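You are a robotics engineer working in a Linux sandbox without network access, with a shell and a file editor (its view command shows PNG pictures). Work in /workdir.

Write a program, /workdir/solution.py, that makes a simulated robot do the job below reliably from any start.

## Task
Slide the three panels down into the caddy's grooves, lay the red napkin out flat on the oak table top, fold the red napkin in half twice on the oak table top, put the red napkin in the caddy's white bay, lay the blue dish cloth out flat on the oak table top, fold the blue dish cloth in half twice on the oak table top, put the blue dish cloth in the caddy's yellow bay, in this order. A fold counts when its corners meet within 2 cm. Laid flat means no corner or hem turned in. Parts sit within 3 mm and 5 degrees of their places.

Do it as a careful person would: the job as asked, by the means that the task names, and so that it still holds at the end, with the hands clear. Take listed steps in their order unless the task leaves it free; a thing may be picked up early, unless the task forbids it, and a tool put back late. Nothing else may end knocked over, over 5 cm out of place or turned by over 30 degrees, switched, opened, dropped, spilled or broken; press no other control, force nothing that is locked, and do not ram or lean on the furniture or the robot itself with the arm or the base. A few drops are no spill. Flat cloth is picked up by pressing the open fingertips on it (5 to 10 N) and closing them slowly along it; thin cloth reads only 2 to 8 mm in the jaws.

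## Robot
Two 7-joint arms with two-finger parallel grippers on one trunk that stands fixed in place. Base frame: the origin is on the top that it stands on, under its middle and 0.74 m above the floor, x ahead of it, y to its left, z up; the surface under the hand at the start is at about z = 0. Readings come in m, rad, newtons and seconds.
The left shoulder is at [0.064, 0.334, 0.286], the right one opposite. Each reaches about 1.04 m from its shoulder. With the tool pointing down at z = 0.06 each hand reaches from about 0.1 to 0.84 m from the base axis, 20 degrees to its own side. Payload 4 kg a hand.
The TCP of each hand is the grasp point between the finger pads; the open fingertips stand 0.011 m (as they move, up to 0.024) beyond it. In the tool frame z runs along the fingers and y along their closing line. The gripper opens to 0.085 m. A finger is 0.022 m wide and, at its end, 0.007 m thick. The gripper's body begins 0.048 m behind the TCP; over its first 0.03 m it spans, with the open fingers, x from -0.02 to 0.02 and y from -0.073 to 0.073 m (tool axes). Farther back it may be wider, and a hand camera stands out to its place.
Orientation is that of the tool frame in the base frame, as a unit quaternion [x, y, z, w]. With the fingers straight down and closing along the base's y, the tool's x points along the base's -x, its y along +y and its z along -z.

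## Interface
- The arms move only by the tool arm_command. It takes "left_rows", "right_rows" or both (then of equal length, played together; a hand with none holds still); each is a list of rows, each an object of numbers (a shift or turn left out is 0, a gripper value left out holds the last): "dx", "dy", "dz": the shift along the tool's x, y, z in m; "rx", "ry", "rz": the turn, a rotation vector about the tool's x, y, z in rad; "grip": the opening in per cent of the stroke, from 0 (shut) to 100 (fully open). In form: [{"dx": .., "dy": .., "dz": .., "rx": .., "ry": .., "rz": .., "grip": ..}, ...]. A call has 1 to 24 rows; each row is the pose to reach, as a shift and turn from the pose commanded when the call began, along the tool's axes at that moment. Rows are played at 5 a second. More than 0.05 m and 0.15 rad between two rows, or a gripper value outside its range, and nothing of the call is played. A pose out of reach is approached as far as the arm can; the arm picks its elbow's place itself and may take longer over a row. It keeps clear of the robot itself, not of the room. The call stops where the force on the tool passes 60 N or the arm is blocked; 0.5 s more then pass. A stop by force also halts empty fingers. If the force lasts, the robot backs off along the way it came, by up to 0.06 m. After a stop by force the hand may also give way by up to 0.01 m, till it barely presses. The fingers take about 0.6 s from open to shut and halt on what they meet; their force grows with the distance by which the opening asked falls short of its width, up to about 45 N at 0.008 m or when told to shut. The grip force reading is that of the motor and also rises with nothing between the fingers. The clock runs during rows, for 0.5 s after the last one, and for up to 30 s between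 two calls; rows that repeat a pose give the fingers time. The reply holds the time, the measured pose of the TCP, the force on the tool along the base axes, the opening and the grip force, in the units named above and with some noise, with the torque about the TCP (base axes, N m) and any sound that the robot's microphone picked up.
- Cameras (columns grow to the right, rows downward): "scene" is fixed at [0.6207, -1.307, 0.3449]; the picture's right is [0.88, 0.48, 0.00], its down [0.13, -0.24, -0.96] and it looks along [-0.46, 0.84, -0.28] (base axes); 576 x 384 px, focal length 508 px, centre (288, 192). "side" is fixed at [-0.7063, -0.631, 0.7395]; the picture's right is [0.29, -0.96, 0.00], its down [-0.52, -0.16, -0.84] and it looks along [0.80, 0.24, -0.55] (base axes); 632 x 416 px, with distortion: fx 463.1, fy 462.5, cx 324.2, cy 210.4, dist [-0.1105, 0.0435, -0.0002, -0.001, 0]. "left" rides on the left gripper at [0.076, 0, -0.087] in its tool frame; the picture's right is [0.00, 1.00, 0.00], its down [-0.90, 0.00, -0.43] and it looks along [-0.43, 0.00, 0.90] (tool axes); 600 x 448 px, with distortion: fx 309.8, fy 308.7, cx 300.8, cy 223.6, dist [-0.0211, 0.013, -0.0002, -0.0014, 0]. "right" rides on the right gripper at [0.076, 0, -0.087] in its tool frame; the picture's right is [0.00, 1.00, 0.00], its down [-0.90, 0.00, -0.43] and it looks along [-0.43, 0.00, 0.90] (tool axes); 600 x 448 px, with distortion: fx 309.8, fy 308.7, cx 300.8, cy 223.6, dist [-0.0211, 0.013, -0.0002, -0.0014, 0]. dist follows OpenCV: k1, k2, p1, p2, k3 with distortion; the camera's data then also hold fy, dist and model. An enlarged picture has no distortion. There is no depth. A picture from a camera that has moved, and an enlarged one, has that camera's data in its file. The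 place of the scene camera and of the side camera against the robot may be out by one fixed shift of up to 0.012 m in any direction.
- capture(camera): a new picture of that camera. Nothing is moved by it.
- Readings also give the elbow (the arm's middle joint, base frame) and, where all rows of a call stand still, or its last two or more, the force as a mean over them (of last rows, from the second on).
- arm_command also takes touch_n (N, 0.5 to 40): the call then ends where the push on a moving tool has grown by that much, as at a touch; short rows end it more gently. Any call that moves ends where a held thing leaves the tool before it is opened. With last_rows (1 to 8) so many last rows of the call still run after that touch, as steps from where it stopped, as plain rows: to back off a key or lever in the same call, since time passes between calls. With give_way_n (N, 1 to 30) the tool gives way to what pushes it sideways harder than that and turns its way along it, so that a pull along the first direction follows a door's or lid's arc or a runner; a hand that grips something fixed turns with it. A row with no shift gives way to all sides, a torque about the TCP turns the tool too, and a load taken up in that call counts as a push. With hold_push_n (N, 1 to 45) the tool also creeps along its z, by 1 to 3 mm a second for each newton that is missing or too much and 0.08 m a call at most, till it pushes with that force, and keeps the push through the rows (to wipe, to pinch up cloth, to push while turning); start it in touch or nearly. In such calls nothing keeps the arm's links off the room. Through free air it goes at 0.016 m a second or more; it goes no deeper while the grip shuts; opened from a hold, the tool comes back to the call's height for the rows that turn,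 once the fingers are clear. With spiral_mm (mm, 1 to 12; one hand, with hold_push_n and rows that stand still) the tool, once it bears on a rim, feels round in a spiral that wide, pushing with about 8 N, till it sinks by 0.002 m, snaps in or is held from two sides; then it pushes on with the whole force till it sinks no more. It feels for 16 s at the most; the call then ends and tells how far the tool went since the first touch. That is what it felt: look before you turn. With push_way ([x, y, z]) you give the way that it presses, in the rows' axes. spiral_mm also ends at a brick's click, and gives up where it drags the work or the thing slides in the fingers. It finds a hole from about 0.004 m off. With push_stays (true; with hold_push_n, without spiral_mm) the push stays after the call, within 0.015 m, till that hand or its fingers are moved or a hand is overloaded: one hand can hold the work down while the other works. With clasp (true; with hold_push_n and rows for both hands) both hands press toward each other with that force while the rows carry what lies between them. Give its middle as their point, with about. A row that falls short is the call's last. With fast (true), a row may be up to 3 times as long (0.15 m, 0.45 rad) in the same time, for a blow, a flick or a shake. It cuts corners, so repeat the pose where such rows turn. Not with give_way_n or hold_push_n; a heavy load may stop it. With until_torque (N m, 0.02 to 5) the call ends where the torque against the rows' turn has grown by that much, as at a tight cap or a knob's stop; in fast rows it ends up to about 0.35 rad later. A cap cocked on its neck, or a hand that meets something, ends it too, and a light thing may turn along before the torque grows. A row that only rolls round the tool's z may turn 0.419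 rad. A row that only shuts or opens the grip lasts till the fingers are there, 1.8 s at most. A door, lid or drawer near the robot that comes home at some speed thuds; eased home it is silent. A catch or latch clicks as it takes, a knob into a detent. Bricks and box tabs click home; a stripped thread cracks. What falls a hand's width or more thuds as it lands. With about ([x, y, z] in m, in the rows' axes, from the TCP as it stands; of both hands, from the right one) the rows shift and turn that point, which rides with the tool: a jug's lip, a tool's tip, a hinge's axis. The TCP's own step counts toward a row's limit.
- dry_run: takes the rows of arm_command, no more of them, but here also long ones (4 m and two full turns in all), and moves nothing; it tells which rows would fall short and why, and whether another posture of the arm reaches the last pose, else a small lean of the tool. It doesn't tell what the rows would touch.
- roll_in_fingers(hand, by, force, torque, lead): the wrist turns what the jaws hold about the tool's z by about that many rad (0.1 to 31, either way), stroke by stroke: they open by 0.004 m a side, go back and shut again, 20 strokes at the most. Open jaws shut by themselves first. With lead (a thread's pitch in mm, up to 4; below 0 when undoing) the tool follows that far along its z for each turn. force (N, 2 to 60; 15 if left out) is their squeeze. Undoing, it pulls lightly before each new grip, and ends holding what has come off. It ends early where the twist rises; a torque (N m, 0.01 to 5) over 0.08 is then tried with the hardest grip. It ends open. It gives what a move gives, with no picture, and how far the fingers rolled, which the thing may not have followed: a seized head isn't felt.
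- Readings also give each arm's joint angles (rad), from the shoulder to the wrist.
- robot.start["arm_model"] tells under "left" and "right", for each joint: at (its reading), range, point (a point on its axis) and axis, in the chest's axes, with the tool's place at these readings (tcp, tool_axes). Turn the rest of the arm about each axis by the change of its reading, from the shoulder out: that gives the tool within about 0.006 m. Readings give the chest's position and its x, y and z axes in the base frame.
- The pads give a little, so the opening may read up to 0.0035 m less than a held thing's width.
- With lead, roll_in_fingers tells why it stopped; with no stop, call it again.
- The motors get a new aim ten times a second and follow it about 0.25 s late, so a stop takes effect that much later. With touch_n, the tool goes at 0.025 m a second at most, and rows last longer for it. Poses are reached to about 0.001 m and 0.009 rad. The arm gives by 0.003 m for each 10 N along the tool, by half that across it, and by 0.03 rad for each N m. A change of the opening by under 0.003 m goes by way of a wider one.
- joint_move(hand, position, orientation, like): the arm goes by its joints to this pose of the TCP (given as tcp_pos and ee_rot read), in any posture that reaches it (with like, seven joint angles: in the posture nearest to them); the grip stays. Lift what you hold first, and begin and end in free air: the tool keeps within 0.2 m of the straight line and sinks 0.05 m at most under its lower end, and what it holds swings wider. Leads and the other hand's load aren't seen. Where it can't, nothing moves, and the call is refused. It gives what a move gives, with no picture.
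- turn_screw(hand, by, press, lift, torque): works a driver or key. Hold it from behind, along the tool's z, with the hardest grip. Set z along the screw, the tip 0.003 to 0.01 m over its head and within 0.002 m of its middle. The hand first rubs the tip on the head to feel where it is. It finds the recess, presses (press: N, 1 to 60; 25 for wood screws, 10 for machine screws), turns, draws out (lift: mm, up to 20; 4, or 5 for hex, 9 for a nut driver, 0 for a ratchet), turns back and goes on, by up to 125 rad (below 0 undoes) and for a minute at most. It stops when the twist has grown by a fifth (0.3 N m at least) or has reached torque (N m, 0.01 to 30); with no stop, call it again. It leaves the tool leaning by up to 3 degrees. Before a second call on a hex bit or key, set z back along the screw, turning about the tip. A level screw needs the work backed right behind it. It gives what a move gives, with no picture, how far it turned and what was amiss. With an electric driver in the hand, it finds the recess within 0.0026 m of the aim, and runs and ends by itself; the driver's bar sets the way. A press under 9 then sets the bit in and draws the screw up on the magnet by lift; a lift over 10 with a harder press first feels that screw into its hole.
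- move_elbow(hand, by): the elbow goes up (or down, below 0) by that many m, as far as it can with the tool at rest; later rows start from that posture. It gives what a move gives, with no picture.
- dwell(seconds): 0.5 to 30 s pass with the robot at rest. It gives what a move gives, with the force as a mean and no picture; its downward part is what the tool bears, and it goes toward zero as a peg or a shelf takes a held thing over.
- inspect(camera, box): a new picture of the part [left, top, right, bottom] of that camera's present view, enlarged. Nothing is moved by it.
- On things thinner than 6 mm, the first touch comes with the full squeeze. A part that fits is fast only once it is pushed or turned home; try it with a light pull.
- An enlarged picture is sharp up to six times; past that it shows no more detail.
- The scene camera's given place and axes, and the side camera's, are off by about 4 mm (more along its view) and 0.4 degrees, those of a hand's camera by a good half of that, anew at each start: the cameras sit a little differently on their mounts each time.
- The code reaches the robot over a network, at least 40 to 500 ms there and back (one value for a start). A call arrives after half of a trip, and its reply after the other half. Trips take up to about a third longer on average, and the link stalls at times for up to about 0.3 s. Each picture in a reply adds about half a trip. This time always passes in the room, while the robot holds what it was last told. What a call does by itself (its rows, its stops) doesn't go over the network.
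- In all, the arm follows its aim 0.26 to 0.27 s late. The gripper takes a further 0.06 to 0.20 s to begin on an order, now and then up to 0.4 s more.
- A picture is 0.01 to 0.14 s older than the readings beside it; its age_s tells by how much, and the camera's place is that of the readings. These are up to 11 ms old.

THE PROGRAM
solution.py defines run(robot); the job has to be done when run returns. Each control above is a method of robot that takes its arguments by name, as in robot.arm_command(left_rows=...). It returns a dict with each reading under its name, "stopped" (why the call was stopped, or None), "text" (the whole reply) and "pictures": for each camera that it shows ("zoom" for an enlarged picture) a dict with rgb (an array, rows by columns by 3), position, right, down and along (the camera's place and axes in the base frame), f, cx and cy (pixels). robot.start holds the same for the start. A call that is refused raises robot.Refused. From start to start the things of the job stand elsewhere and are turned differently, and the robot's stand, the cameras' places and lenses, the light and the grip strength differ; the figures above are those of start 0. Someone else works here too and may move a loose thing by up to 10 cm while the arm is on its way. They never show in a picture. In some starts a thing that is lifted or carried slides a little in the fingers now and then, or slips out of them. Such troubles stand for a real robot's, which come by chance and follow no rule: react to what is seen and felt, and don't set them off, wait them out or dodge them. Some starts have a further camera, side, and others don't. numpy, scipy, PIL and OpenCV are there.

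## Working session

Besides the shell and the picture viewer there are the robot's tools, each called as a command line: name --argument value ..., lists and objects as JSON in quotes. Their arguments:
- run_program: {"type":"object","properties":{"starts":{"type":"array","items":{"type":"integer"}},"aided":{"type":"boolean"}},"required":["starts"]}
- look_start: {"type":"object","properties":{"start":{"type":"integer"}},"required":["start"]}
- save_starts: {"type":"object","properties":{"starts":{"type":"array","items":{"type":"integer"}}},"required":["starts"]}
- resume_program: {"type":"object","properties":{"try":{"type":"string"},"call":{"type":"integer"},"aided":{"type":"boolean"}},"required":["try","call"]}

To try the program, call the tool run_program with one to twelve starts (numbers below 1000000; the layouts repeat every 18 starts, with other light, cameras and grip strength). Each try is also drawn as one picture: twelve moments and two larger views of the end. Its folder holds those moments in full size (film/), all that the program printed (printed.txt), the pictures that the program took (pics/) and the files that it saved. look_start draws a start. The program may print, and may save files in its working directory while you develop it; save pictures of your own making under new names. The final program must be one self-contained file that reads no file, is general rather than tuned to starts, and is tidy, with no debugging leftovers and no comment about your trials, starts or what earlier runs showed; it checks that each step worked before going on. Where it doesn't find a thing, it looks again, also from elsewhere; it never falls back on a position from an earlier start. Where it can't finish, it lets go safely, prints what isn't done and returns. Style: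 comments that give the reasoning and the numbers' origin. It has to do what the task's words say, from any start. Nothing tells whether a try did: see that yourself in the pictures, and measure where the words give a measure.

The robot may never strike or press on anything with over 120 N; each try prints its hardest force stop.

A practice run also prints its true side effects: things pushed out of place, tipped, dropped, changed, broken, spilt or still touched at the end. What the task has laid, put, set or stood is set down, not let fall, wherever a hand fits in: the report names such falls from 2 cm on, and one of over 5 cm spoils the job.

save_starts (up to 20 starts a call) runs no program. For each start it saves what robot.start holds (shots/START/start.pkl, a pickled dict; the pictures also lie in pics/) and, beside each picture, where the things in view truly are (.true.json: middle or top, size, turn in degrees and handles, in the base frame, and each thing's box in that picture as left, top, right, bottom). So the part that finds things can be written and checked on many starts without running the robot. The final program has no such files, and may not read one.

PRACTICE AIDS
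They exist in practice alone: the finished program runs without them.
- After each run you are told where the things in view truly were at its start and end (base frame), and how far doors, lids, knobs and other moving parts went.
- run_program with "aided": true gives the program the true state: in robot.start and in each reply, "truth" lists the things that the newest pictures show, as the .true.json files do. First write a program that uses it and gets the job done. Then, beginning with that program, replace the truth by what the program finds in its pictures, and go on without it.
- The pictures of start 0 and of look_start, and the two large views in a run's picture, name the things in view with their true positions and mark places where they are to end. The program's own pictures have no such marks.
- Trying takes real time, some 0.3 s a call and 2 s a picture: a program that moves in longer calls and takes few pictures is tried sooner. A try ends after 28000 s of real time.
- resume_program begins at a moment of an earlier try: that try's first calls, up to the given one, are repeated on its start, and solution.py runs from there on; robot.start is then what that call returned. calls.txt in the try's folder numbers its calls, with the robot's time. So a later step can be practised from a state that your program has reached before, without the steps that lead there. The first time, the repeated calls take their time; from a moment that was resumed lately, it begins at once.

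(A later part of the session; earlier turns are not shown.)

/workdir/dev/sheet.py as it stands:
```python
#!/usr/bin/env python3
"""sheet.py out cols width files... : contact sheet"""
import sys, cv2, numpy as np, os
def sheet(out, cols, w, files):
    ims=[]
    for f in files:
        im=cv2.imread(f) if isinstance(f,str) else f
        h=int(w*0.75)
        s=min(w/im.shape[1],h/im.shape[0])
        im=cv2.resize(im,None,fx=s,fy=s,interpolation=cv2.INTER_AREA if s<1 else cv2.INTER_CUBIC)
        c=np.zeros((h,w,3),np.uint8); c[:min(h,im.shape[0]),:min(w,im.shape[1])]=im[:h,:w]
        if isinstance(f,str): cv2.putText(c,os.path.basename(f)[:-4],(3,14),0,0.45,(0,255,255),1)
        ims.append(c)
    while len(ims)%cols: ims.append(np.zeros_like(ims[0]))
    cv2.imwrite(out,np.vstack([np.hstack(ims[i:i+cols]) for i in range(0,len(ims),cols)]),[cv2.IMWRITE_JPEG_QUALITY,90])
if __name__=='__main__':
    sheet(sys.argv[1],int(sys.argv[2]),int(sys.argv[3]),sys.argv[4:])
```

```bash
cd /workdir; cat src/d_panels.py; cat dev/hooks.py; cat dev/build.py
```

```text
# ---------------------------------------------------------------------------------------------
# Panels. Only the right hand reaches the caddy.
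# ---------------------------------------------------------------------------------------------

GRIP_HEIGHT = TALL - 0.02        # TCP above a held panel's foot: the fingertips stay 6 mm above the stand's rails
PASS = 0.028                     # opening that passes over a panel and between its neighbours
OVERVIEWS = ((0.17, -0.66), (0.2, -0.8), (0.32, -0.5), (0.05, -0.6), (0.45, -0.7), (0.4, -0.2), (0.4, 0.1))
CLEAR_SPOT = np.array([0.42, -0.12])      # free oak, where a panel is set down to be taken anew


def gripper_points(gap):
    """Points on fingers, knuckles and camera housing (tool frame), at that opening."""
    tip, half = finger_length(gap), gap / 2
    slabs = [(0.011, half, half + 0.007, tip), (0.011, half, half + 0.009, tip - 0.015), (0.011, half, half + 0.016, tip - 0.033),
             (0.02, half, half + 0.03, -0.04), (0.02, 0.0, 0.073, -0.055)]
    points = [[x, side * y, z] for wide, inner, outer, z in slabs for side in (-1, 1)
              for x in np.linspace(-wide, wide, 5) for y in np.linspace(inner, outer, 4)]
    return np.array(points + [[x, y, -0.06] for x in (0.05, 0.08, 0.11) for y in (-0.03, 0, 0.03)])


class PanelJob:
    """Slides the three panels into the caddy's grooves."""

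    def __init__(self, arms):
        self.arms, self.caddy, self.stand = arms, None, None
        self.filled, self.standing = set(), []
        self.drags, self.missed, self.nudged = 0, False, False
        self.dice = np.random.default_rng(0)      # so that a second attempt is not the first one over again

    def look(self, xy, height=0.5, yaw=np.pi / 2):
        picture = self.arms.look_down('right', xy, height, yaw if xy[1] < -0.3 else np.pi)
        show(picture, 'look', True)  #DEV
        return picture

    def find_caddy(self):
        """Finds the caddy. Views half a turn apart also tell how the hand camera sits on its mount."""
        for xy in OVERVIEWS:
            pictures = [self.look(xy, 0.6)]
            caddy = Caddy.find(pictures[0], xy)
            if caddy is not None:
                pictures += [self.look(caddy.xy, 0.5, 1.45 * np.pi), self.look(caddy.xy - 0.04 * Y)]
                error = caddy.fit(pictures, calibrate=True)
                if caddy.match > 0.5:
                    self.caddy = caddy
                    self.arms.camera_error['right'] = self.arms.camera_error.get('right', 0) + error
                    return
        raise GiveUp('the caddy is not to be seen')

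    def look_at_caddy(self, along=0.0):
        picture, self.nudged = self.look(self.caddy.groove(along) - 0.04 * Y), False
        self.caddy.fit([picture])
        if self.caddy.match < 0.5:
            self.find_caddy()
            picture = self.look(self.caddy.groove(along) - 0.04 * Y)
        return picture

    def in_groove(self, index):
        return Panel(self.caddy.groove(index), self.caddy.yaw + np.pi / 2, FLOOR)

    def is_seated(self, index):
        """Seen at a slant, a panel's top stands out against oak or floor; 3 mm too high, it misses by a pixel or two."""
        picture = self.look_at_caddy(0.65 * np.sign(self.caddy.along[0]) * (index == 0))
        share = self.in_groove(index).edge_points(picture, 2)[3]
        say('seated?', index, share)  #DEV
        return share > 0.55

    def known(self):
        return [self.in_groove(index) for index in self.filled] + self.standing

    def known_green(self):
        return self.caddy.solids()[:-1] + [solid for panel in self.known() for solid in panel.solids()]

    def standing_at(self, picture, xy, yaw):
        """The panel that stands near xy, in the stand or on the table, or None."""
        in_stand = self.stand is None or norm(xy - CLEAR_SPOT) > 0.2
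        panel = Panel(xy, yaw, STAND if in_stand else 0.0)
        panel.fit([picture])
        return panel if panel.match > 0.6 else None

    def survey(self, places):
        """Looks at these places in turn till a panel is found. Returns a standing one, or the patch of a fallen one."""
        for xy in places:
            picture = self.look(xy, 0.5 if xy is places[0] else 0.6)
            shown = [panel for panel in self.standing if norm(panel.xy - xy) < 0.15]
            self.standing = [panel for panel in self.standing if panel not in shown]
            self.standing += filter(None, (self.standing_at(picture, panel.xy, panel.yaw) for panel in shown))
            for middle, length, width, _ in green_patches(picture, xy, self.known_green(), STAND + 0.045):
                if 0.17 < norm(length) < 0.23 and width < 0.045 and not self.caddy.height(middle):
                    self.standing += filter(None, [self.standing_at(picture, middle, heading(length))])
            if self.stand is None and len(self.standing) == 3:
                self.stand = Stand(np.mean([panel.xy for panel in self.standing], 0), self.standing[0].yaw)
            patches = green_patches(picture, xy, self.known_green(), 0.02)
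            say('survey', f3(xy), len(self.standing), [round(p[3] * 1e4, 1) for p in patches])  #DEV
            if patches and patches[0][3] > 0.0008:
                return patches[0]
            if self.standing and (len(self.standing) + len(self.filled) >= 3 or xy is places[-1]):
                return None
        raise GiveUp('no panel is to be seen')

    def holds(self, hand, width):
        return abs(self.arms.width(hand) - width + 0.001) < 0.004      # the pads give a little

    def holds_something(self, hand):
        return 0.004 < self.arms.width(hand) < 0.075 and self.arms.reading[hand + '_grip_force'] > 5

    def take(self, panel, lean):
        """Grips a standing panel at the middle of its top and draws it up."""
        yaw = np.pi + wrap(panel.yaw, np.pi)

        def grip(rise, gap=None):
            return Pose(at(panel.xy, panel.foot + GRIP_HEIGHT + rise), yaw, -lean * direction(yaw), gap)
        self.arms.travel({'right': grip(0.055, PASS)})
        self.arms.move({'right': grip(0.055)})
        before = panel.xy.copy()
        panel.fit([self.arms.picture('right')])
        if panel.match < 0.6 or norm(panel.xy - before) > 0.008:
            raise Trouble('the panel is not where it was')
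        yaw = np.pi + wrap(panel.yaw, np.pi)
        self.arms.move({'right': [grip(0.04), grip(0)]}, step=0.01, touch_n=5)
        if self.arms.pose('right').p[2] > grip(0.003).p[2]:
            raise Trouble('the fingers met something')
        self.arms.move({'right': [grip(0, gap) for gap in (0.02, 0.012, 0, 0)]})
        if not self.holds('right', THICK):
            raise Trouble('the grip missed the panel')
        self.standing.remove(panel)
        self.arms.move({'right': grip(0.03)}, step=0.015)

    def slide_in(self, index, lean):
        """One end first, as there is about 0.5 mm of play and a push on one end turns the panel in the pads.

        The end under the camera goes in 8 mm lower and 5 mm short of its groove's back. Drawn up to
        that back, it brings the other end over its groove. The loose caddy yields by what is left."""
        arms = self.arms
        yaw = np.pi / 2 + wrap(self.caddy.yaw, np.pi)
        out, tilt = -direction(yaw), 0.04
        corner = self.caddy.groove(index) + (LONG / 2 - 0.005) * out

        def pose(z, aside=0.0, swing=0.0, tilt=tilt):
            """With the leading corner at height z, and the other end swung round it."""
            u = turned(out, swing / LONG)
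            return Pose(at(corner + aside * perp(out) - (LONG / 2 - GRIP_HEIGHT * tilt) * u, z + GRIP_HEIGHT + LONG / 2 * tilt),
                        yaw + swing / LONG, (lean + tilt) * u)

        def height():
            return arms.pose('right').p[2] - pose(0).p[2]

        def lower(z):
            return arms.move({'right': pose(z)}, step=0.004, touch_n=1.8)

        def twist():
            return np.array(arms.reading['right_ft_torque'][:2]) @ perp(out)

        sweep = np.array([0.25, 0.5, 0.75, 1, 1, 0.65, 0.35, 0, -0.25, -0.5, -0.75, -1, -1, -0.5, 0, 0])
        arms.travel({'right': pose(RIM + 0.03)})
        dev_carry(self)  #DEV
        arms.move({'right': pose(RIM + 0.03)})
        if self.caddy.edge_points(arms.picture('right'), 4)[3] < 0.4:
            raise Trouble('the caddy is not where it was')
        rim = None      # the height at which the second end rests on the rim
        for attempt in range(9):
            # A weak grip lets the panel turn before a touch is felt, so the torque is heeded too.
            if not lower(RIM - 0.016 if rim is None else rim - 0.007) and abs(twist()) < 0.1:
                break
            arms.bear('right', [arms.pose('right')] * 4, 2)
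            z = height()
            if z > RIM + 0.008:
                raise Trouble('the panel has slid down in the fingers')
            say('slide', attempt, 'z %.1f T %.2f' % (1e3 * (z - RIM), twist()))  #DEV
            if twist() < -0.08:       # the leading end bears: feel sideways for its groove
                arms.bear('right', [pose(z, aside=(0.002 + 0.0003 * attempt) * s) for s in sweep], 2)
            elif twist() > 0.06 or z < RIM - 0.008:
                if rim is not None:
                    arms.bear('right', [pose(z, swing=(0.002 + 0.0003 * attempt) * s) for s in sweep], 2)
                    if height() < rim - 0.004:
                        break
                rim, z = z if rim is None else rim, z + 0.001
                arms.move({'right': pose(z)})
                start, corner = arms.pose('right').p[:2], corner + 0.011 * out
                arms.move({'right': pose(z)}, step=0.0012, touch_n=2)
                corner = corner + ((arms.pose('right').p[:2] - start) @ out - 0.011) * out
                say('  drawn %.1f' % (1e3 * (arms.pose('right').p[:2] - start) @ out))  #DEV
        else:
            raise Trouble('the panel does not enter')
        arms.move({'right': [pose(height(), tilt=0), pose(FLOOR - 0.005, tilt=0)]}, step=0.004, touch_n=10)
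        true_panel(arms, 'seat')  #DEV
        self.release('right', PASS)

    def release(self, hand, gap):
        now = self.arms.pose(hand)
        half_way = (gap + self.arms.width(hand)) / 2
        self.arms.move({hand: [now.but(gap=half_way), now.but(gap=gap), now, now.but(p=now.p - 0.05 * now.R[:, 2])]}, step=0.025)

    def lift(self, hand):
        """A panel weighs 1 N; one that pulls harder is fast in the caddy, and is let go of."""
        start = self.arms.pose(hand)
        if self.arms.move({hand: start.but(rise=0.05)}, step=0.005, touch_n=4):
            state(self.arms, 'lift')  #DEV
            self.arms.move({hand: start}, step=0.005)
            self.release(hand, min(self.arms.width(hand) + 0.02, STROKE))
            raise Trouble('the panel is stuck')

    def set_down(self, hand, pose, gap):
        """Takes what the hand holds to that pose, lowers it till it bears and lets go."""
        self.arms.travel({hand: pose.but(z=0.13), OTHER[hand]: ASIDE[OTHER[hand]]})
        self.arms.move({hand: pose.but(z=0.022)}, step=0.005, touch_n=8)
        self.release(hand, gap)

    def grips_on_fallen(self, middle, axes):
        """Grips on a panel that lies anyhow: over its foot and top edge, or on its faces.

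        Each is (cost, how far the hand would run into things, pose, width, whether ready to hand over)."""
        along, normal, up = axes.T
        around = [self.caddy] + self.known() + [self.stand] * (self.stand is not None)
        grips = []
        for closing, width, down, reach, depths in ((up, TALL, normal, THICK / 2, (0.024, 0.016, 0.011, 0.0075)),
                                                    (normal, THICK, up, TALL / 2, (0.035, 0.027, 0.02))):
            down, gap = -down * np.sign(down[2]), min(width + 0.018, STROKE)
            points = gripper_points(gap)
            roll = np.clip(np.arctan2(closing[2], -down[2]), -0.5, 0.5)      # what would set the fingers upright
            for x, pitch, turn, depth, side in product((0, 0.02, -0.02, 0.034, -0.034, 0.045, -0.045), (0, 0.3, -0.3),
                                                       (0, roll / 2, roll), depths, (1, -1)):
                y = side * (np.cos(turn) * closing + np.sin(turn) * down)
                z = np.cos(pitch) * (np.cos(turn) * down - np.sin(turn) * closing) + np.sin(pitch) * along
                tips = middle + x * along + (depth - reach + abs(np.sin(turn)) * width / 2) * z
                pose = Pose.from_axes(tips - finger_length(gap) * z, np.stack([np.cross(y, z), y, z], 1), gap)
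                low = yaw_range('right', pose)[0]
                pose = pose.but(yaw=low + (pose.yaw - low) % (2 * np.pi))
                if z[2] < -0.6 and all(reachable('right', p) for p in (pose, pose.but(z=CRUISE))):
                    body = pose.p + points @ pose.R.T
                    sunk = max(0.0, (np.max([thing.height(body[:, :2]) for thing in around], 0) - body[:, 2]).max())
                    # Flat, with its top edge at the tool's -y and gripped off its middle, it leaves room for the left hand.
                    ready = width == TALL and side < 0 and pitch == turn == 0 and abs(x) == 0.034 and abs(normal[2]) > 0.99
                    grips.append((300 * sunk + 10 * abs(x) + abs(pitch) + abs(turn) + z[2] - 10 * depth - ready, sunk, pose, width, ready))
        return grips

    def drag_free(self, middle, axes):
        """Presses shut fingertips on a panel that leaves the jaws no room, and draws it toward more room."""
        offset = middle[:2] - self.caddy.xy
        aside, along = offset @ perp(self.caddy.along), unit(axes[:2, 0]) * np.sign(axes[0, 0])
        if abs(aside) < BEAM:
            way = [0.03 * unit(self.caddy.groove(0.5 * np.sign(offset @ self.caddy.along)) - middle[:2])]
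        else:       # out of the lane between caddy and stand, then away from the caddy
            out = max(0.04, 0.27 - middle[0]) * along
            way = [out, out + 0.03 * np.sign(aside) * perp(self.caddy.along)]
        pose = fingertips(middle, middle[2], np.pi + wrap(heading(along), np.pi), gap=0.0)
        self.arms.travel({'right': pose.but(rise=0.04)})
        self.arms.move({'right': pose.but(rise=-0.005)}, step=0.005, touch_n=3)
        self.arms.bear('right', [self.arms.pose('right').but(shift=shift) for shift in [0 * X] + way], 5, step=0.008)

    def rescue(self, patch):
        """Gets a panel that has fallen or jammed a step nearer to standing on clear oak. Returns where to look next."""
        xy, length = patch[:2]
        pictures = [self.look(xy + shift, 0.45) for shift in (-0.11 * X - 0.03 * Y, 0.11 * X - 0.03 * Y, 0.1 * Y)]
        middle, axes, share = fit_fallen(pictures, self.known_green(), xy, heading(length))
        for index in {-1, 0, 1} - self.filled:      # it may have dropped right into a groove
            if norm(middle - at(self.caddy.groove(index), FLOOR + TALL / 2)) < 0.02 and self.is_seated(index):
                self.filled.add(index)
                return []
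        if share < 0.6:
            raise Trouble('something green is there, but no panel')
        grips, self.nudged = self.grips_on_fallen(middle, axes), True      # the caddy is loose, and may shift in the rescue
        dev_fallen(self, pictures, middle, axes, share, grips)  #DEV
        _, sunk, pose, width, ready = min(grips, key=lambda grip: grip[0] + 0.05 * self.dice.random(), default=(0, 1, 0, 0, 0))
        if sunk > 0.003 + 0.004 * self.drags or self.missed:
            self.drags, self.missed = self.drags + 1, False
            self.drag_free(middle, axes)
            return [self.arms.pose('right').p[:2]]
        back, self.missed = -pose.R[:, 2], True
        self.arms.travel({'right': pose.but(p=pose.p + 0.06 * back)})
        beyond = np.clip((pose.p - middle) @ back + 0.001 + (TALL - width) / 2, 0.002, 0.01)      # deeper, if there is room after all
        self.arms.move({'right': [pose.but(p=pose.p + 0.02 * back), pose.but(p=pose.p - beyond * back)]}, step=0.006, touch_n=5)
        now = self.arms.pose('right')
        self.arms.move({'right': [now.but(p=now.p + (0.001 + finger_length(max(gap, width)) - finger_length(pose.gap)) * back, gap=gap)
                                  for gap in (pose.gap - 0.006, pose.gap - 0.012, width, width - 0.015, width - 0.015)]})
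        state(self.arms, 'rescue grip')  #DEV
        if self.arms.width('right') < max(width - 0.01, 0.004) or self.arms.width('right') > width + 0.006:
            self.release('right', pose.gap)
            raise Trouble('the grip missed the panel')
        self.drags, self.missed = 0, False
        self.lift('right')
        if ready:
            self.hand_over(pose.R.T @ (middle - now.p))
        elif width == TALL:      # laid flat on clear oak, it is ready for that grip
            self.set_down('right', Pose(at(CLEAR_SPOT, 0), np.pi, gap=None).but(lean=self.level_lean(pose.R.T @ axes[:, 1])), STROKE)
        else:                    # held upright it just stands; held upside down it is tipped over
            self.set_down('right', Pose(at(CLEAR_SPOT, 0), np.pi, UPRIGHT if axes[2, 2] > 0 else 0.5 * Y), 0.06)
        return [CLEAR_SPOT]

    @staticmethod
    def level_lean(normal):
        """The lean at which a hand at yaw pi holds a panel level, given the panel's normal in the tool frame."""
        return np.array([normal[0], -normal[1]]) * np.sign(normal[2])

    def hand_over(self, middle):
        """The right hand turns a panel that it holds by its edges upright; the left takes it and stands it up."""
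        upright = Pose(at(CLEAR_SPOT + 0.09 * Y, 0.15), np.pi, -np.pi / 2 * Y)
        self.arms.travel({'right': upright.but(z=CRUISE, lean=UPRIGHT), 'left': ASIDE['left']})
        self.arms.move({'right': upright})
        p, R = self.arms.frame('right')
        spot = p + R @ (middle + [0.021 * np.sign(middle[0]), 0, 0])      # 55 mm from the right hand's finger
        grip = Pose(at(spot, spot[2] - TALL / 2 + GRIP_HEIGHT), np.pi, gap=0.035)
        self.arms.move({'left': [grip.but(shift=0.12 * Y, rise=0.08), grip.but(rise=0.06)]})
        self.arms.move({'left': grip}, step=0.01, touch_n=5)
        self.arms.move({'left': [self.arms.pose('left').but(gap=gap) for gap in (0.025, 0.015, 0, 0)]})
        state(self.arms, 'handed')  #DEV
        if not self.holds('left', THICK):
            raise Trouble('the left hand missed the panel')
        self.release('right', STROKE)
        self.arms.move({'right': [upright.but(shift=-0.12 * Y), ASIDE['right'].but(z=0.2, yaw=np.pi)]})
        self.set_down('left', Pose(at(CLEAR_SPOT + 0.06 * Y, 0), np.pi), 0.05)

    def free_hands(self):
        """After trouble: an empty hand makes way, and what a hand still holds is set down on clear oak."""
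        holding = [hand for hand in HANDS if self.holds_something(hand)]
        if len(holding) == 2:
            self.release(holding.pop(), STROKE)
        for hand in holding:
            other = self.arms.pose(OTHER[hand])
            self.arms.move({OTHER[hand]: other.but(shift=0.06 * SIDE[OTHER[hand]] * Y, z=max(other.p[2], CRUISE))})
            if self.arms.pose(hand).p[2] < 0.1:
                self.lift(hand)
            self.set_down(hand, Pose(at(CLEAR_SPOT, 0), np.pi), min(self.arms.width(hand) + 0.04, STROKE))

    def fill_next(self):
        """Takes the standing panel nearest to hand to the free groove nearest to the robot. Returns where to look next."""
        index = min({-1, 0, 1} - self.filled, key=lambda index: self.caddy.groove(index)[0])
        if self.nudged:
            self.look_at_caddy()
        yaw = np.pi / 2 + wrap(self.caddy.yaw, np.pi)
        # Close to its own base the arm needs the wrist tipped outward, in the panel's plane.
        lean = next((lean for lean in np.arange(0, 0.6, 0.05)
                     if reachable('right', Pose(at(self.caddy.groove(index), 0.06), yaw, -lean * direction(yaw)))), 0.0)
        self.take(min(self.standing, key=lambda panel: (panel.foot, norm(panel.xy - self.caddy.xy))), lean)
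        self.slide_in(index, lean)
        if not self.is_seated(index):
            return [self.caddy.groove(0.0 if index else 0.7)]
        self.filled.add(index)
        return []

    def run(self):
        self.find_caddy()
        places, upset = [np.array(OVERVIEWS[1])], False
        for _ in range(24):
            try:
                if upset:
                    self.free_hands()
                    self.arms.park()
                    self.look_at_caddy()
                    upset = False
                patch = self.survey(places + [np.array(xy) for xy in OVERVIEWS]) if places or not self.standing else None
                places = self.fill_next() if patch is None else self.rescue(patch)
                if len(self.filled) == 3:
                    return
            except Trouble as trouble:
                say('TROUBLE', trouble); state(self.arms, 'grip force %s' % self.arms.reading['right_grip_force'])  #DEV
                places, upset = [self.arms.pose('right').p[:2]] * (not self.holds_something('right')) + [CLEAR_SPOT], True
        raise GiveUp('%d of the panels are in their grooves' % len(self.filled))

import time, pickle, traceback
LOG = open('log.txt', 'w'); DEV = dict(n=0, k=0, t0=time.time(), truth=None, clock=0)
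def f3(v): return np.round(np.asarray(v, float), 3).tolist()
def say(*a): print('#%d t=%.0f' % (DEV['n'], DEV['clock']), *a, file=LOG, flush=True)
def dev_call(arms, control, r):
    DEV['n'] += 1; DEV['clock'] = arms.reading['clock']
    if r.get('truth'): DEV['truth'] = r['truth']
    extra = [l for l in r['text'].splitlines() if not l.startswith(('clock', 'left_', 'right_', 'chest', 'left joints', 'right joints', 'taken', 'truth')) and 'as much as was asked' not in l and 'of its own' not in l and 'stops so far' not in l]
    if extra: say([e[:200] for e in extra])
def state(arms, txt=''):
    say(txt, 'real=%.0f' % (time.time() - DEV['t0']), ' | '.join('%s %s w%.4f F%s j%.1f' % (h[0], f3(arms.pose(h).p), arms.width(h), np.round(arms.force(h), 1).tolist(), arms.reading[h + '_joint angles'][2]) for h in HANDS))
def keep(pic, name, raw=True):
    DEV['k'] += 1
    if raw:
        q = dict(pic); q['rgb'] = cv2.imencode('.png', pic['rgb'])[1]; q['truth'] = DEV['truth']
        pickle.dump(q, open('p%03d_%s.pkl' % (DEV['k'], name), 'wb'))
    return 'x%03d_%s.jpg' % (DEV['k'], name)
def show(pic, name, raw=False):
    cv2.imwrite(keep(pic, name, raw), pic['rgb'][:, :, ::-1])
def draw(cl, marks=(), txt=''):
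    im = cl.view.rgb.copy(); px = lambda p: tuple(np.round(cl.view.pixel(p)).astype(int).tolist())
    if cl.area:
        for t in cl.tips(): cv2.putText(im, '%.1f' % t.quality, px(t.p - 0.012 * t.inward), 0, 0.4, (0, 255, 0), 1)
        q = cl.quad()
        if q is not None:
            for c, m in zip(q.corners, q.missing):
                cv2.circle(im, px(c), 2, (255, 255, 0), -1); cv2.putText(im, '%.0f' % (1000 * m), px(c + 0.03 * unit(cl.centre - c)), 0, 0.5, (255, 255, 0), 1)
            txt = ' '.join('%.0f' % (1000 * s) for s in q.sides) + ' b%.0f ' % (1000 * q.bulge) + txt
        for p, d, w in marks:
            for sgn in (1, -1):
                f = p + sgn * d * w / 2
                cv2.line(im, px(f - 0.011 * perp(d)), px(f + 0.011 * perp(d)), (0, 255, 255), 2)
    cv2.putText(im, 'A%.0f %s' % (cl.area * 1e4, txt), (5, im.shape[0] - 10), 0, 0.7, (255, 255, 255), 2)
    cv2.imwrite(cl.name, im[:, :, ::-1])
def start_id(robot):
    T = [(0.3864, -0.5839), (0.3881, -0.4924), (0.4156, -0.6272), (0.4261, -0.46), (0.4894, -0.5042), (0.4327, -0.4873), (0.4948, -0.5669), (0.4672, -0.5176), (0.4114, -0.6301), (0.4568, -0.5859), (0.4342, -0.589), (0.4111, -0.4734), (0.4644, -0.5921), (0.4607, -0.6277), (0.4963, -0.5318), (0.4828, -0.577), (0.3738, -0.4907), (0.4478, -0.5532)]
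    return int(np.argmin(np.linalg.norm(np.array(T) - robot.start['right_tcp_pos'][:2], axis=1)))
def peek(arms, P3, half, name, cam='scene'):
    pic = arms.robot.start['pictures'].get(cam)
    if cam in HANDS:
        p, R = arms.frame(cam)
        pic = dict(position=p + R @ CAMERA, right=R @ [0, 1, 0], down=R @ [-0.903, 0, -0.43], along=R @ [-0.43, 0, 0.903], f=309.8, cx=300.8, cy=223.6, rgb=np.zeros((448, 600)))
    u, v = project(pic, P3); r = pic['f'] * half / norm(np.asarray(P3) - pic['position']); H, Wd = pic['rgb'].shape[:2]
    box = [np.clip(u - r, 0, Wd - 20), np.clip(v - 0.75 * r, 0, H - 20), np.clip(u + r, 20, Wd), np.clip(v + 0.75 * r, 20, H)]
    z = arms.picture(cam, box)
    if cam in HANDS: z = dict(rgb=z['rgb'][::-1, ::-1])
    show(z, name)
def true_panel(arms, tag, xy=None):
    arms.call('capture', camera='scene'); p, R = arms.frame('right'); p = p if xy is None else at(xy, 0.04)
    T = [t for t in DEV['truth'] or [] if t['name'] == 'caddy panel']; C = [t for t in DEV['truth'] or [] if t['name'] == 'linen caddy']
    if not T: return say(tag, 'no truth')
    t = min(T, key=lambda t: norm(np.array(t['centre']) - p)); u = direction(arms.pose('right').yaw); d = np.array(t['centre']) - p
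    say('TRUE', tag, 'along %.1f across %.1f dz %.1f' % (1e3 * d[:2] @ u, 1e3 * d[:2] @ perp(u), 1e3 * d[2]), t['yaw'], t['tilt'], t['foot_top_z'], C and (C[0]['centre'][:2], C[0]['yaw']))
def dev_carry(job): pass
def dev_fallen(job, pictures, middle, axes, share, grips):
    ims = []; g = min(grips, key=lambda g: g[0]) if grips else None
    for pic in pictures:
        im = pic['rgb'].copy(); C = project(pic, middle + PANEL_CORNERS @ axes.T)
        cv2.polylines(im, [cv2.convexHull(C.astype(np.int32))], True, (255, 0, 255), 1)
        if g is not None:
            for u in project(pic, g[2].p + gripper_points(g[2].gap)[:40] @ g[2].R.T): cv2.circle(im, tuple(u.astype(int).tolist()), 1, (0, 255, 255), -1)
        ims.append(im)
    show(dict(rgb=np.hstack(ims)), 'fallen')
    T = [t for t in DEV['truth'] or [] if t['name'] == 'caddy panel']; t = min(T, key=lambda t: norm(t['centre'] - middle), default=None)
    say('FALLEN', f3(middle), 'normal', np.round(axes[:, 1], 2), 'up', np.round(axes[:, 2], 2), 'share %.2f' % share, 'cost', g and (round(g[0], 2), round(g[1], 4), g[3], g[4]), 'true', t and (t['centre'], t['tilt']))
def report(cl, job):
    q = cl.quad(); mm = lambda v: ' '.join('%.0f' % (1000 * g) for g in v)
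    say('RESULT', cl.name[1:-4], 'folds', job.folds, 'A%.0f' % (cl.area * 1e4), '' if q is None else 's %s m %s b %s g%.0f' % (mm(q.sides), mm(q.missing), mm(q.blunt), 1e3 * q.bulge))

def dev_guard(trouble=None):
    if trouble is not None:
        DEV.setdefault('troubles', []).append(str(trouble)[:25]); T = DEV['troubles']
        if len(T) >= 4 and len(set(T[-4:])) == 1 and 'missed' not in T[-1] and 'slipped' not in T[-1]: raise GiveUp('same trouble')
    if time.time() - DEV['t0'] > DEV.get('limit', 1e9): raise GiveUp('time')
"""build.py [exp.py | final | dev] : writes solution.py"""
import sys, glob, re
mode = sys.argv[1] if len(sys.argv) > 1 else 'dev'
src = '\n\n'.join(open(f).read().rstrip('\n') + '\n' for f in sorted(glob.glob('/workdir/src/*.py')))
if mode == 'final':
    src = ''.join(l for l in src.splitlines(True) if '#DEV' not in l)
else:
    src += open('/workdir/dev/hooks.py').read()
    if mode != 'dev': src += open(mode).read()
    src += '''
_run = run
def run(robot):
    try: _run(robot)
    except Exception: say(traceback.format_exc()); print('EXC', traceback.format_exc().splitlines()[-1])
    say('END real=%.0f' % (time.time() - DEV['t0']))
'''
out = sys.argv[2] if len(sys.argv) > 2 else '/workdir/solution.py'
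open(out, 'w').write(src); compile(src, 'solution', 'exec')
print(len(src.splitlines()), 'lines')
```

```bash
cd /workdir; cat src/c_caddy.py; cat dev/mock.py; cat dev/pre.txt; cat dev/cl.sh; cat dev/grid.py dev/seq.py dev/lib.py
```

```text
# ---------------------------------------------------------------------------------------------
# Seeing the caddy and the panels. Their sizes were measured in pictures from above.
# ---------------------------------------------------------------------------------------------

RIM, FLOOR = 0.04, 0.008         # heights of the caddy's walls and of its floor
PITCH = 0.195                    # from groove to groove
POST = 0.013                     # from a groove's middle to the bay's coloured floor
BEAM = 0.1057                    # half the caddy's width
LONG, THICK, TALL = 0.196, 0.009, 0.065      # a panel; its top is level over 80 mm and slopes to 40 mm at the ends
PANEL_CORNERS = np.array([[side * x, y, z - TALL / 2] for x, z in ((LONG / 2, 0), (LONG / 2, 0.04), (0.04, TALL))
                          for side in (-1, 1) for y in (-THICK / 2, THICK / 2)])
STAND = 0.01                     # height of the panels' feet in their stand


def green_mask(picture):
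    rg, gb, light = tints(picture['rgb'], picture['oak'])
    return (rg < -0.33) & (gb > -0.27) & (gb < 0.3) & (light < 2.1)


def corrected(picture, error):
    """The picture's camera, shifted along and turned about its own axes."""
    axes = np.stack([picture[name] for name in ('right', 'down', 'along')], 1)
    right, down, along = (axes @ Rotation.from_rotvec(error[3:]).as_matrix()).T
    return {**picture, 'position': picture['position'] + axes @ error[:3], 'right': right, 'down': down, 'along': along}


def green_ends(picture, pixels, outward, reach):
    """How many pixels outward of each given one the green ends. NaN where no such edge is in reach."""
    steps = np.arange(-reach - 3, reach + 3.1, 0.5)
    uv = (pixels[:, None] + steps[:, None] * outward[:, None]).astype(np.float32)
    green, rgb = (cv2.remap(image.astype(np.float32), uv[..., 0], uv[..., 1], cv2.INTER_LINEAR, borderValue=(np.nan,) * 3)
                  for image in (green_mask(picture), picture['rgb']))
    drops = np.stack([green[:, i - 6:i].mean(1) - green[:, i + 1:i + 7].mean(1) for i in range(6, len(steps) - 6)], 1)
    best = np.argmax(np.nan_to_num(drops) - 0.1 * np.abs(steps[6:-6]) / reach, 1)
    rows = np.arange(len(best))
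    # Across the edge one colour blends into the other; the shares add up to its place within a pixel.
    blend = rgb[rows[:, None], best[:, None] + np.arange(1, 12)]
    change = blend[:, :1] - blend[:, -1:]
    share = ((blend - blend[:, -1:]) * change).sum(2) / ((change ** 2).sum(2) + 1)
    place = steps[best + 1] + 0.5 * (np.clip(share, 0, 1).sum(1) - 0.5)
    return np.where(drops[rows, best] > 0.6, place, np.nan)


class Body:
    """A green thing of known shape that stands at xy, with its length along `yaw`."""

    def __init__(self, xy, yaw):
        self.xy, self.yaw, self.match = np.array(xy, float), yaw, 0.0

    @property
    def along(self):
        return direction(self.yaw)

    def placed(self, points):
        points = np.asarray(points, float)
        level = self.xy + points[..., :1] * self.along + points[..., 1:2] * perp(self.along)
        return np.concatenate([level, points[..., 2:]], -1)

    def solids(self):
        """The corners of each of its blocks, in the base frame."""
        return [self.placed([[x, y, z] for x in xs for y in ys for z in (0, top)]) for xs, ys, top in self.blocks]

    def height(self, xy):
        """Its height at these places, with a margin of 1.5 mm round each block."""
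        x, y = (xy - self.xy) @ self.along, (xy - self.xy) @ perp(self.along)
        return np.max([top * (np.abs(x - np.mean(xs)) < np.ptp(xs) / 2 + 0.0015) * (np.abs(y - np.mean(ys)) < np.ptp(ys) / 2 + 0.0015)
                       for xs, ys, top in self.blocks], 0)

    def edge_points(self, picture, reach):
        """Points along the edges (own frame), where the picture shows them, the normals there, and the share found."""
        points, pixels, normals = [], [], []
        for a, b, inside in self.edges(picture):
            line = np.linspace(a, b, max(4, int(norm(np.subtract(a, b)) / 0.005)) + 2)[1:-1]
            uv = project(picture, self.placed(line))
            normal = perp(unit(uv[-1] - uv[0]))
            normal *= np.sign(normal @ (uv[0] - project(picture, self.placed(inside))))
            points, pixels, normals = points + list(line), pixels + list(uv), normals + [normal] * len(line)
        points, pixels, normals = np.array(points), np.array(pixels), np.array(normals)
        shift = green_ends(picture, pixels, normals, reach)
        shown = ((pixels > 6) & (pixels < np.array(picture['rgb'].shape[1::-1]) - 7)).all(1)
        found = shown & np.isfinite(shift)
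        return points[found], (pixels + shift[:, None] * normals)[found], normals[found], found.sum() / max(shown.sum(), 20)

    def fit(self, pictures, calibrate=False):
        """Moves the body till its edges lie on the pictures'. Returns the camera's error, if asked to find it."""
        error = np.zeros(6)
        for reach in (20, 8, 3):
            views = [self.edge_points(corrected(picture, error), reach) for picture in pictures]
            self.match = min(view[3] for view in views)
            if self.match < 0.1:
                break
            first = np.r_[self.xy, self.yaw, np.zeros(6 * calibrate)]
            # What the edges leave open stays as it was. The camera's mount is good to 3 mm and 0.3 degrees.
            spread = np.r_[0.03, 0.03, 0.2, [0.003] * 3, [0.005] * 3][:len(first)]

            def misfit(step):
                values = first + step * spread
                self.xy, self.yaw, error[:len(values) - 3] = values[:2], values[2], values[3:]
                off = np.concatenate([((project(corrected(picture, error), self.placed(points)) - pixels) * normals).sum(1)
                                      for picture, (points, pixels, normals, _) in zip(pictures, views)])
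                return np.r_[np.arcsinh(off / 0.5), 2 * step]      # arcsinh tames the false edges
            misfit(least_squares(misfit, np.zeros(len(first))).x)
        return error


class Caddy(Body):
    """Its length runs from the white bay to the yellow one."""

    # Blocks (x range, y range, top): the sills, the walls and the posts are green; the last is the floor.
    blocks = ([((x - POST, x + POST), (-BEAM, BEAM), FLOOR) for x in (-PITCH, 0, PITCH)]
              + [((-PITCH, PITCH), (side * 0.096, side * BEAM), RIM) for side in (-1, 1)]
              + [((x - POST, x + POST), (side * 0.085, side * BEAM), RIM) for x in (-PITCH, 0, PITCH) for side in (-1, 1)]
              + [((-PITCH, PITCH), (-BEAM, BEAM), FLOOR)])

    @classmethod
    def find(cls, picture, xy):
        view = TopView(picture, xy, 0.4, FLOOR, 0.002)
        rg, gb, light = tints(view.rgb, picture['oak'])
        bordered = cv2.dilate(opened(view.redrawn(green_mask(picture)), 1), disc(3)) > 0
        middles = []
        for floor in ((gb < -0.27) & (gb > -0.6) & (light > 1.6), (gb > 0.35) & (rg < 0.1)):
            count, labels, stats, centres = cv2.connectedComponentsWithStats(opened(floor & view.seen, 2))
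            bays = [i for i in range(1, count) if stats[i, 4] * view.scale ** 2 > 0.012 and bordered[labels == i].sum() > 50]
            if not bays:
                return None
            middles.append(view.place(centres[max(bays, key=lambda i: stats[i, 4])]))
        return cls(np.mean(middles, 0), heading(middles[1] - middles[0])) if abs(norm(middles[1] - middles[0]) - PITCH) < 0.05 else None

    def edges(self, picture):
        """The walls' outer rims against the oak, and the green sills against the bays' floors."""
        rims = [([-0.2, y, RIM], [0.2, y, RIM], [0, 0, RIM]) for y in (-BEAM, BEAM)]
        sills = [([x + side * POST, -0.065, FLOOR], [x + side * POST, 0.065, FLOOR], [x, 0, FLOOR])
                 for x, side in ((-PITCH, 1), (0, -1), (0, 1), (PITCH, -1))]
        return rims + sills

    def groove(self, index):
        return self.xy + index * PITCH * self.along

    def bay(self, colour):
        return self.groove(-0.5 if colour == 'red' else 0.5)


class Panel(Body):
    """A panel standing on its long edge, with its foot at the given height."""

    def __init__(self, xy, yaw, foot=STAND):
        super().__init__(xy, yaw)
        self.foot, self.corners = foot, PANEL_CORNERS + [0, 0, foot + TALL / 2]
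        self.blocks = [((-LONG / 2, LONG / 2), (-THICK / 2, THICK / 2), foot + TALL)]

    def edges(self, picture):
        """The upper part of the outline; the stand's rails hide the foot."""
        ring = self.corners[cv2.convexHull(project(picture, self.placed(self.corners)).astype(np.float32), returnPoints=False)[:, 0]]
        middle = self.corners.mean(0)
        return [(a, b, middle) for a, b in zip(ring, np.roll(ring, 1, 0)) if min(a[2], b[2]) > self.foot + 0.01]

    def solids(self):
        return [self.placed(self.corners)]


class Stand(Body):
    """The wooden stand: a plate with a pair of rails for each of its three slots, 46 mm apart."""

    blocks = [((-0.1, 0.1), (-0.07, 0.07), STAND)] + [((-0.075, 0.075), (y - 0.013, y + 0.013), 0.024) for y in (-0.046, 0, 0.046)]


def shadow(picture, solids):
    """The mask that convex solids cover in a picture."""
    mask = np.zeros(picture['rgb'].shape[:2], np.uint8)
    for corners in solids:
        cv2.fillConvexPoly(mask, cv2.convexHull((16 * project(picture, corners)).astype(np.int32)), 1, shift=4)
    return mask


def other_green(picture, solids):
    """The green in a picture that the known solids do not account for."""
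    return green_mask(picture) & (cv2.dilate(shadow(picture, solids), disc(3)) == 0)


def green_patches(picture, xy, solids, z):
    """Middle, length (a vector), width and area of each patch of other green near xy, taken to be at height z."""
    view = TopView(picture, xy, 0.35, z)
    patches = []
    for contour in cv2.findContours(opened(view.redrawn(other_green(picture, solids)), 2), cv2.RETR_EXTERNAL, cv2.CHAIN_APPROX_SIMPLE)[0]:
        box = view.place(cv2.boxPoints(cv2.minAreaRect(contour)))
        width, length = sorted((box[1] - box[0], box[2] - box[1]), key=norm)
        patches.append((box.mean(0), length, norm(width), cv2.contourArea(contour) * view.scale ** 2))
    return sorted(patches, key=lambda patch: -patch[3])


def fit_fallen(pictures, solids, xy, yaw):
    """Middle and axes (length, thickness, foot to top) of a panel that lies anyhow near xy.

    It takes the pose whose outline covers the most of the other green, and the least of what is
    not green, in all pictures. Returns also the share of that green which it covers."""
    worth = [other_green(picture, solids) - 0.7 * ~green_mask(picture) for picture in pictures]
    sums = [np.pad(np.cumsum(image, 1), ((0, 0), (1, 0))).astype(np.float32) for image in worth]

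    def pose(v):
        return at(xy, 0.025) + 0.01 * v[:3], Rotation.from_euler('ZYX', [yaw + 0.1 * v[3], 0.1 * v[4], 0.3 * v[5]]).as_matrix()

    def cost(v):
        middle, axes = pose(v)
        corners = middle + PANEL_CORNERS @ axes.T
        total = 0.0
        for picture, running in zip(pictures, sums):      # the sum over a convex outline, from each row's running sum
            ring = cv2.convexHull(project(picture, corners).astype(np.float32))[:, 0]
            sides, rows = np.roll(ring, -1, 0) - ring, np.arange(len(running))[:, None]
            columns = ring[:, 0] + 0.5 + (rows - ring[:, 1]) * sides[:, 0] / np.where(sides[:, 1] == 0, 1e-4, sides[:, 1])
            left, right = columns[:, sides[:, 1] < 0].max(1), columns[:, sides[:, 1] >= 0].min(1)
            ends = np.stack([left, np.maximum(left, right)], 1).clip(0, running.shape[1] - 1).astype(np.float32)
            total += np.diff(cv2.remap(running, ends, np.hstack([rows, rows]).astype(np.float32), cv2.INTER_LINEAR)).sum()
        return 3e5 * max(0.0, -corners[:, 2].min()) - total

    def search(v, rounds):
        simplex = np.vstack([v, v + np.eye(6)])
        return minimize(cost, v, method='Nelder-Mead', options={'initial_simplex': simplex, 'maxfev': rounds, 'xatol': 0.02, 'fatol': 2})

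    tries = [search(np.array([0, 0, 0.5, 0, 0, roll / 0.3]), 250) for roll in np.arange(8) * np.pi / 4]
    for _ in range(2):
        tries = [search(result.x, 350) for result in sorted(tries, key=lambda result: result.fun)[:3]]
    best = min(tries, key=lambda result: result.fun)
    return pose(best.x) + (-best.fun / max(1, sum((image > 0).sum() for image in worth)),)
"""kinematic stand-in for the robot: mock.py start picfile... (pictures are handed out in turn for look_down)"""
import sys, os, pickle, numpy as np, cv2, importlib.util
from scipy.spatial.transform import Rotation as Rot
class Refused(Exception): pass
class Robot:
    Refused = Refused
    def __init__(s, k, pics):
        s.start = pickle.load(open(f'/workdir/shots/{k}/start.pkl', 'rb')); s.r = dict(s.start); s.pics = pics; s.i = 0
    def arm_command(s, touch_n=None, hold_push_n=None, **kw):
        if touch_n and s.r["left_tcp_pos"][2] > 0.2 and "left_rows" in kw: return dict(s.r, stopped="as much as was asked", text="")
        stopped = None; r = dict(s.r); n = 0
        for h, y0, sg in (('left', .33, 1), ('right', -.33, -1)):
            rows = kw.get(h + '_rows')
            if not rows: continue
            assert 1 <= len(rows) <= 24; n = len(rows)
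            p0 = np.array(r[h + '_tcp_pos']); R0 = Rot.from_quat(r[h + '_ee_rot']); lp, lR = p0, R0
            for row in rows:
                p = p0 + R0.apply([row.get(k, 0) for k in ('dx', 'dy', 'dz')]); R = R0 * Rot.from_rotvec([row.get(k, 0) for k in ('rx', 'ry', 'rz')])
                if np.linalg.norm(p - lp) > 0.05 or (lR.inv() * R).magnitude() > 0.15: raise Refused('step %s %s' % (np.linalg.norm(p - lp), (lR.inv() * R).magnitude()))
                if p[2] < 0.024 and touch_n: p[2] = 0.025; stopped = 'as much as was asked'
                M = R.as_matrix(); w = p - 0.3095 * M[:, 2]; d = np.linalg.norm(w - [0.06, y0, 0.286])
                if not 0.25 < d < 0.725: print('REACH', h, p.round(3), round(d, 3))
                if p[2] < 0.017: print('LOW', h, p.round(3))
                w0 = lp - 0.3095 * lR.as_matrix()[:, 2]
                dy = -(lR.inv() * R).as_rotvec()[2] - (np.arctan2(w[1] - y0, w[0] - .06) - np.arctan2(w0[1] - y0, w0[0] - .06))
                j = list(r[h + '_joint angles']); j[6] -= sg * dy; r[h + '_joint angles'] = j
                if abs(j[6]) > 3.12: print('J7', h, p.round(3), round(j[6], 2))
                if 'grip' in row: r[h + "_gripper_width"] = max(float(os.environ.get("W", 0.002)), row['grip'] * 0.00085)
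                lp, lR = p, R
            r[h + '_tcp_pos'] = lp.tolist(); r[h + '_ee_rot'] = lR.as_quat().tolist()
            r[h + '_elbow'] = m.elbow(h, m.Pose.from_axes(lp, lR.as_matrix())).tolist(); r[h + '_grip_force'] = 30 * (r[h + '_gripper_width'] < 0.0025)
        r['clock'] += n / 5 + 0.8; r['stopped'] = stopped; r['text'] = ''; s.r = r
        return r
    def capture(s, camera): return dict(pictures={camera: s.start['pictures'][camera]}, text='', stopped=None)
    def inspect(s, camera, box):
        if s.i >= len(s.pics): raise KeyboardInterrupt
        f = s.pics[s.i]
        if box == [122, 0, 478, 266]: s.i += 1
        p = pickle.load(open(f, 'rb'))
        if p['rgb'].ndim < 3: p['rgb'] = cv2.imdecode(p['rgb'], 1)
        return dict(pictures=dict(zoom=p), text='', stopped=None)
os.makedirs('/tmp/mock', exist_ok=True); pics = [os.path.abspath(f) for f in sys.argv[2:]]; os.chdir('/tmp/mock'); os.system('rm -f *')
spec = importlib.util.spec_from_file_location('sol', '/workdir/solution.py'); m = importlib.util.module_from_spec(spec); spec.loader.exec_module(m)
exec(os.environ.get('PRE', ''), m.__dict__)
try: m.run(Robot(int(sys.argv[1]), pics))
except KeyboardInterrupt: pass
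print(open('log.txt').read()[-6000:])
def _r(self): self.caddy = Caddy([0.19, -0.545], 0.1); self.filled = {-1, 0, 1}; self.stand = Stand([0.08, -0.82], 0)
PanelJob.run = _r
PanelJob.look_at_caddy = lambda s: None
#!/bin/bash
# cl.sh run start [lines]: compact cloth log
sed -n '/PANELS DONE/,$p' runs/$1_start$2/log.txt | grep -v '  real=\|lifted\|PANELS' | sed 's/^#[0-9]* t=//; s/RESULT //; s/; the commanded pose.*//; s/pinched real=[0-9]* l .*\] w\(0.0[0-9]*\) F.*| r .*\] w\(0.0[0-9]*\) F.*/P(\1,\2)/; s/P(0.08[0-9]*,/P(/; s/,0.08[0-9]*)/)/; s/folds /f/' | awk '/ P\(/{p=p" "$2; next}{print $0 p; p=""}' | sed 's/P(0.0/(./g; s/,0.0/,./g' | cut -c1-170 | head -${3:-40}
"""grid.py out size run glob starts... : one row per start"""
import sys,glob,cv2,numpy as np,os
out,sz,run,pat=sys.argv[1],int(sys.argv[2]),sys.argv[3],sys.argv[4]
rows=[]
for s in sys.argv[5:]:
    fs=sorted(f for p in pat.split(',') for f in glob.glob(f'/workdir/runs/{run}_start{s}/{p}'))
    r=[]
    for f in fs:
        im=cv2.imread(f); im=cv2.resize(im,(int(sz*im.shape[1]/im.shape[0]),sz),interpolation=cv2.INTER_AREA)
        cv2.putText(im,s+':'+os.path.basename(f)[1:-4],(2,12),0,0.42,(0,255,255),1); r.append(im)
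    if r: rows.append(np.hstack(r))
w=max(r.shape[1] for r in rows)
cv2.imwrite(out,np.vstack([np.pad(r,((0,0),(0,w-r.shape[1]),(0,0))) for r in rows]),[cv2.IMWRITE_JPEG_QUALITY,90])
"""seq.py run pattern before after size cols starts...: for each file matching pattern, the files from `before` earlier to `after` later"""
import sys,glob,cv2,numpy as np,os,fnmatch
run,pat,b,a,sz,cols=sys.argv[1],sys.argv[2],int(sys.argv[3]),int(sys.argv[4]),int(sys.argv[5]),int(sys.argv[6])
rows=[]
for s in sys.argv[7:]:
    fs=sorted(glob.glob(f'/workdir/runs/{run}_start{s}/x*.jpg'))
    for i,f in enumerate(fs):
        if not any(fnmatch.fnmatch(os.path.basename(f),p) for p in pat.split(',')): continue
        r=[]
        for g in fs[max(0,i-b):i+a+1]:
            im=cv2.imread(g)
            if im.shape[0]==im.shape[1]==540 and os.environ.get('CROP','1')=='1':
                c=int(os.environ.get('HALF',130)); hsv=im.astype(int); m=(hsv[...,2]>2.2*hsv[...,1])|(hsv[...,0]>1.3*hsv[...,2]); ys,xs=np.nonzero(m)
                y,x=(int(np.clip(np.median(v),c,540-c)) if len(v) else 270 for v in (ys,xs)); im=im[y-c:y+c,x-c:x+c]
            im=cv2.resize(im,(int(sz*im.shape[1]/im.shape[0]),sz),interpolation=cv2.INTER_AREA)
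            cv2.putText(im,s+':'+os.path.basename(g)[1:-4],(2,12),0,0.42,(0,255,255),1); r.append(im)
        rows.append(np.hstack(r))
w=max(r.shape[1] for r in rows); rows=[np.pad(r,((0,2),(0,w-r.shape[1]+6),(0,0))) for r in rows]
while len(rows)%cols: rows.append(np.zeros_like(rows[0]))
cv2.imwrite('/workdir/dev/v/a.jpg',np.vstack([np.hstack(rows[i:i+cols]) for i in range(0,len(rows),cols)]),[cv2.IMWRITE_JPEG_QUALITY,90])
import glob, pickle, os, sys
src = '\n\n'.join(open(f).read() for f in sorted(glob.glob('/workdir/src/*.py')))
exec(compile(src, 'src', 'exec'))
_cwd = os.getcwd(); os.chdir('/tmp'); exec(open('/workdir/dev/hooks.py').read()); os.chdir(_cwd)
def load(f):
    p = pickle.load(open(f, 'rb'))
    if p['rgb'].ndim < 3: p['rgb'] = cv2.imdecode(p['rgb'], 1)
    return p
def tile(ims, cols, out='/workdir/dev/v/a.jpg', size=None):
    if size: ims = [cv2.resize(i, (size, int(size * i.shape[0] / i.shape[1])), interpolation=cv2.INTER_AREA) for i in ims]
    h, w = max(i.shape[0] for i in ims), max(i.shape[1] for i in ims)
    ims = [np.pad(i, ((0, h - i.shape[0]), (0, w - i.shape[1]), (0, 0))) for i in ims]
    while len(ims) % cols: ims.append(np.zeros_like(ims[0]))
    cv2.imwrite(out, np.vstack([np.hstack(ims[i:i + cols]) for i in range(0, len(ims), cols)]), [cv2.IMWRITE_JPEG_QUALITY, 90])
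_load = load
def load(f):
    p = _load(f); p.setdefault('oak', oak_tints(p['rgb'])); return p
```

```bash
cd /workdir; ls runs | tail -30 | tr '\n' ' '; echo; bash dev/cl.sh 021 67 200 | grep -n 'A[0-9] \|A[0-9][0-9] \|TROUBLE\|pulled' | head -30; bash dev/cl.sh 021 67 200 | tail -25
```

```text
020_start4 020_start5 020_start6 020_start7 020_start8 020_start9 021_start60 021_start61 021_start62 021_start63 021_start64 021_start65 021_start66 021_start67 021_start68 021_start69 021_start70 021_start71 022_start60 022_start61 022_start62 022_start63 022_start64 022_start65 022_start66 022_start67 022_start68 022_start69 022_start70 022_start71 
6:479 TROUBLE a corner has slipped
15:780 TROUBLE no way past the other arm
692 030_redspread f-1 A701 s 263 273 272 264 m 8 18 8 30 b 14 19 8 44 g2 (.080,.019)
732 031_redflip f-1 A731 s 271 274 272 274 m 21 8 27 9 b 31 10 52 12 g1 (.016,.021)
780 034_red f-1 A712 
780 TROUBLE no way past the other arm
813 039_red f-1 A243 
842 040_reddrag f-1 A402  (.021)
876 041_redspread f-1 A540  (.103,.022)
914 042_redspread f-1 A650 s 251 267 249 267 m 31 2 12 8 b 32 9 6 12 g3 (.020,.024)
948 043_redspread f-1 A628 s 239 261 235 278 m 24 -2 10 14 b 18 12 9 11 g8 (.106,.019)
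991 044_redflip f-1 A709 s 272 269 271 270 m 8 23 15 22 b 7 18 24 23 g3 (.064,.019)
1037 045_redplough f-1 A729 s 275 272 269 273 m 8 7 8 19 b 6 13 12 25 g2
1056 046_reddraw f-1 A734 s 281 275 267 269 m 11 7 9 17 b 8 13 13 24 g3
1086 047_redplough f-1 A739 s 276 272 272 274 m 7 7 7 20 b 8 14 12 28 g3
1106 048_reddraw f-1 A746 s 271 272 283 273 m 3 7 7 23 b 7 14 13 6 g3
1147 049_redflip f-1 A719 s 262 272 280 271 m 21 7 24 4 b 39 10 18 8 g3 (.018,.018)
1176 050_redplough f-1 A742 s 275 273 270 274 m 13 7 2 5 b 26 8 8 8 g2
1192 051_reddraw f-1 A746 s 276 274 270 274 m 11 6 2 4 b 26 8 9 10 g2
1208 052_redplough f-1 A744 s 275 274 270 272 m 10 6 2 4 b 18 9 8 8 g2
1224 053_reddraw f-1 A746 s 275 274 270 274 m 11 7 2 5 b 25 8 9 9 g2
1265 054_redflip f0 A741 s 269 274 276 270 m 8 4 4 4 b 11 12 7 9 g2 (.016,.014)
1307 056_redfold1 f1 A382 s 273 138 279 138 m 6 7 1 3 b 13 16 7 9 g2 (.019,.018)
1348 059_redfold2 f2 A185 s 134 133 145 132 m 1 3 4 4 b 8 11 8 9 g3 (.022,.604) (.022,.028)
1348 VARIANT 0.0 1
1365 063_blue f-1 A277 
1370 END real=2849
```

```bash
cd /workdir; python3 dev/sheet.py dev/v/a.jpg 6 1500 runs/021_start67/x03[4-9]*.jpg; grep -n 't=7[5-9]\|t=80\|t=81' runs/021_start67/log.txt | cut -c1-220
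```

```text
61:#292 t=780 RESULT 034_red folds -1 A712 
62:#292 t=780 TROUBLE no way past the other arm
63:#292 t=780  real=1520 l [0.38, 0.457, 0.3] w0.0852 F[0.0, -0.2, -0.1] j0.4 | r [0.413, -0.242, 0.359] w0.0000 F[0.3, -1.1, 0.6] j-0.0
64:#308 t=813 RESULT 039_red folds -1 A243 
```

View /workdir/dev/v/a.jpg

```text
read_image /workdir/dev/v/a.jpg failed: ret.returncode=1, ret.stderr=b'convert: the picture is 9000x1125 pixels; each side may be at most 4096\n'
```

```bash
cd /workdir; python3 dev/sheet.py dev/v/a.jpg 6 250 runs/021_start67/x03[4-9]*.jpg; ls runs/021_start67/x03[4-9]*.jpg
```

```text
runs/021_start67/x034_red.jpg
runs/021_start67/x035_reddrag.jpg
runs/021_start67/x036_red.jpg
runs/021_start67/x037_red.jpg
runs/021_start67/x038_red.jpg
runs/021_start67/x039_red.jpg
```

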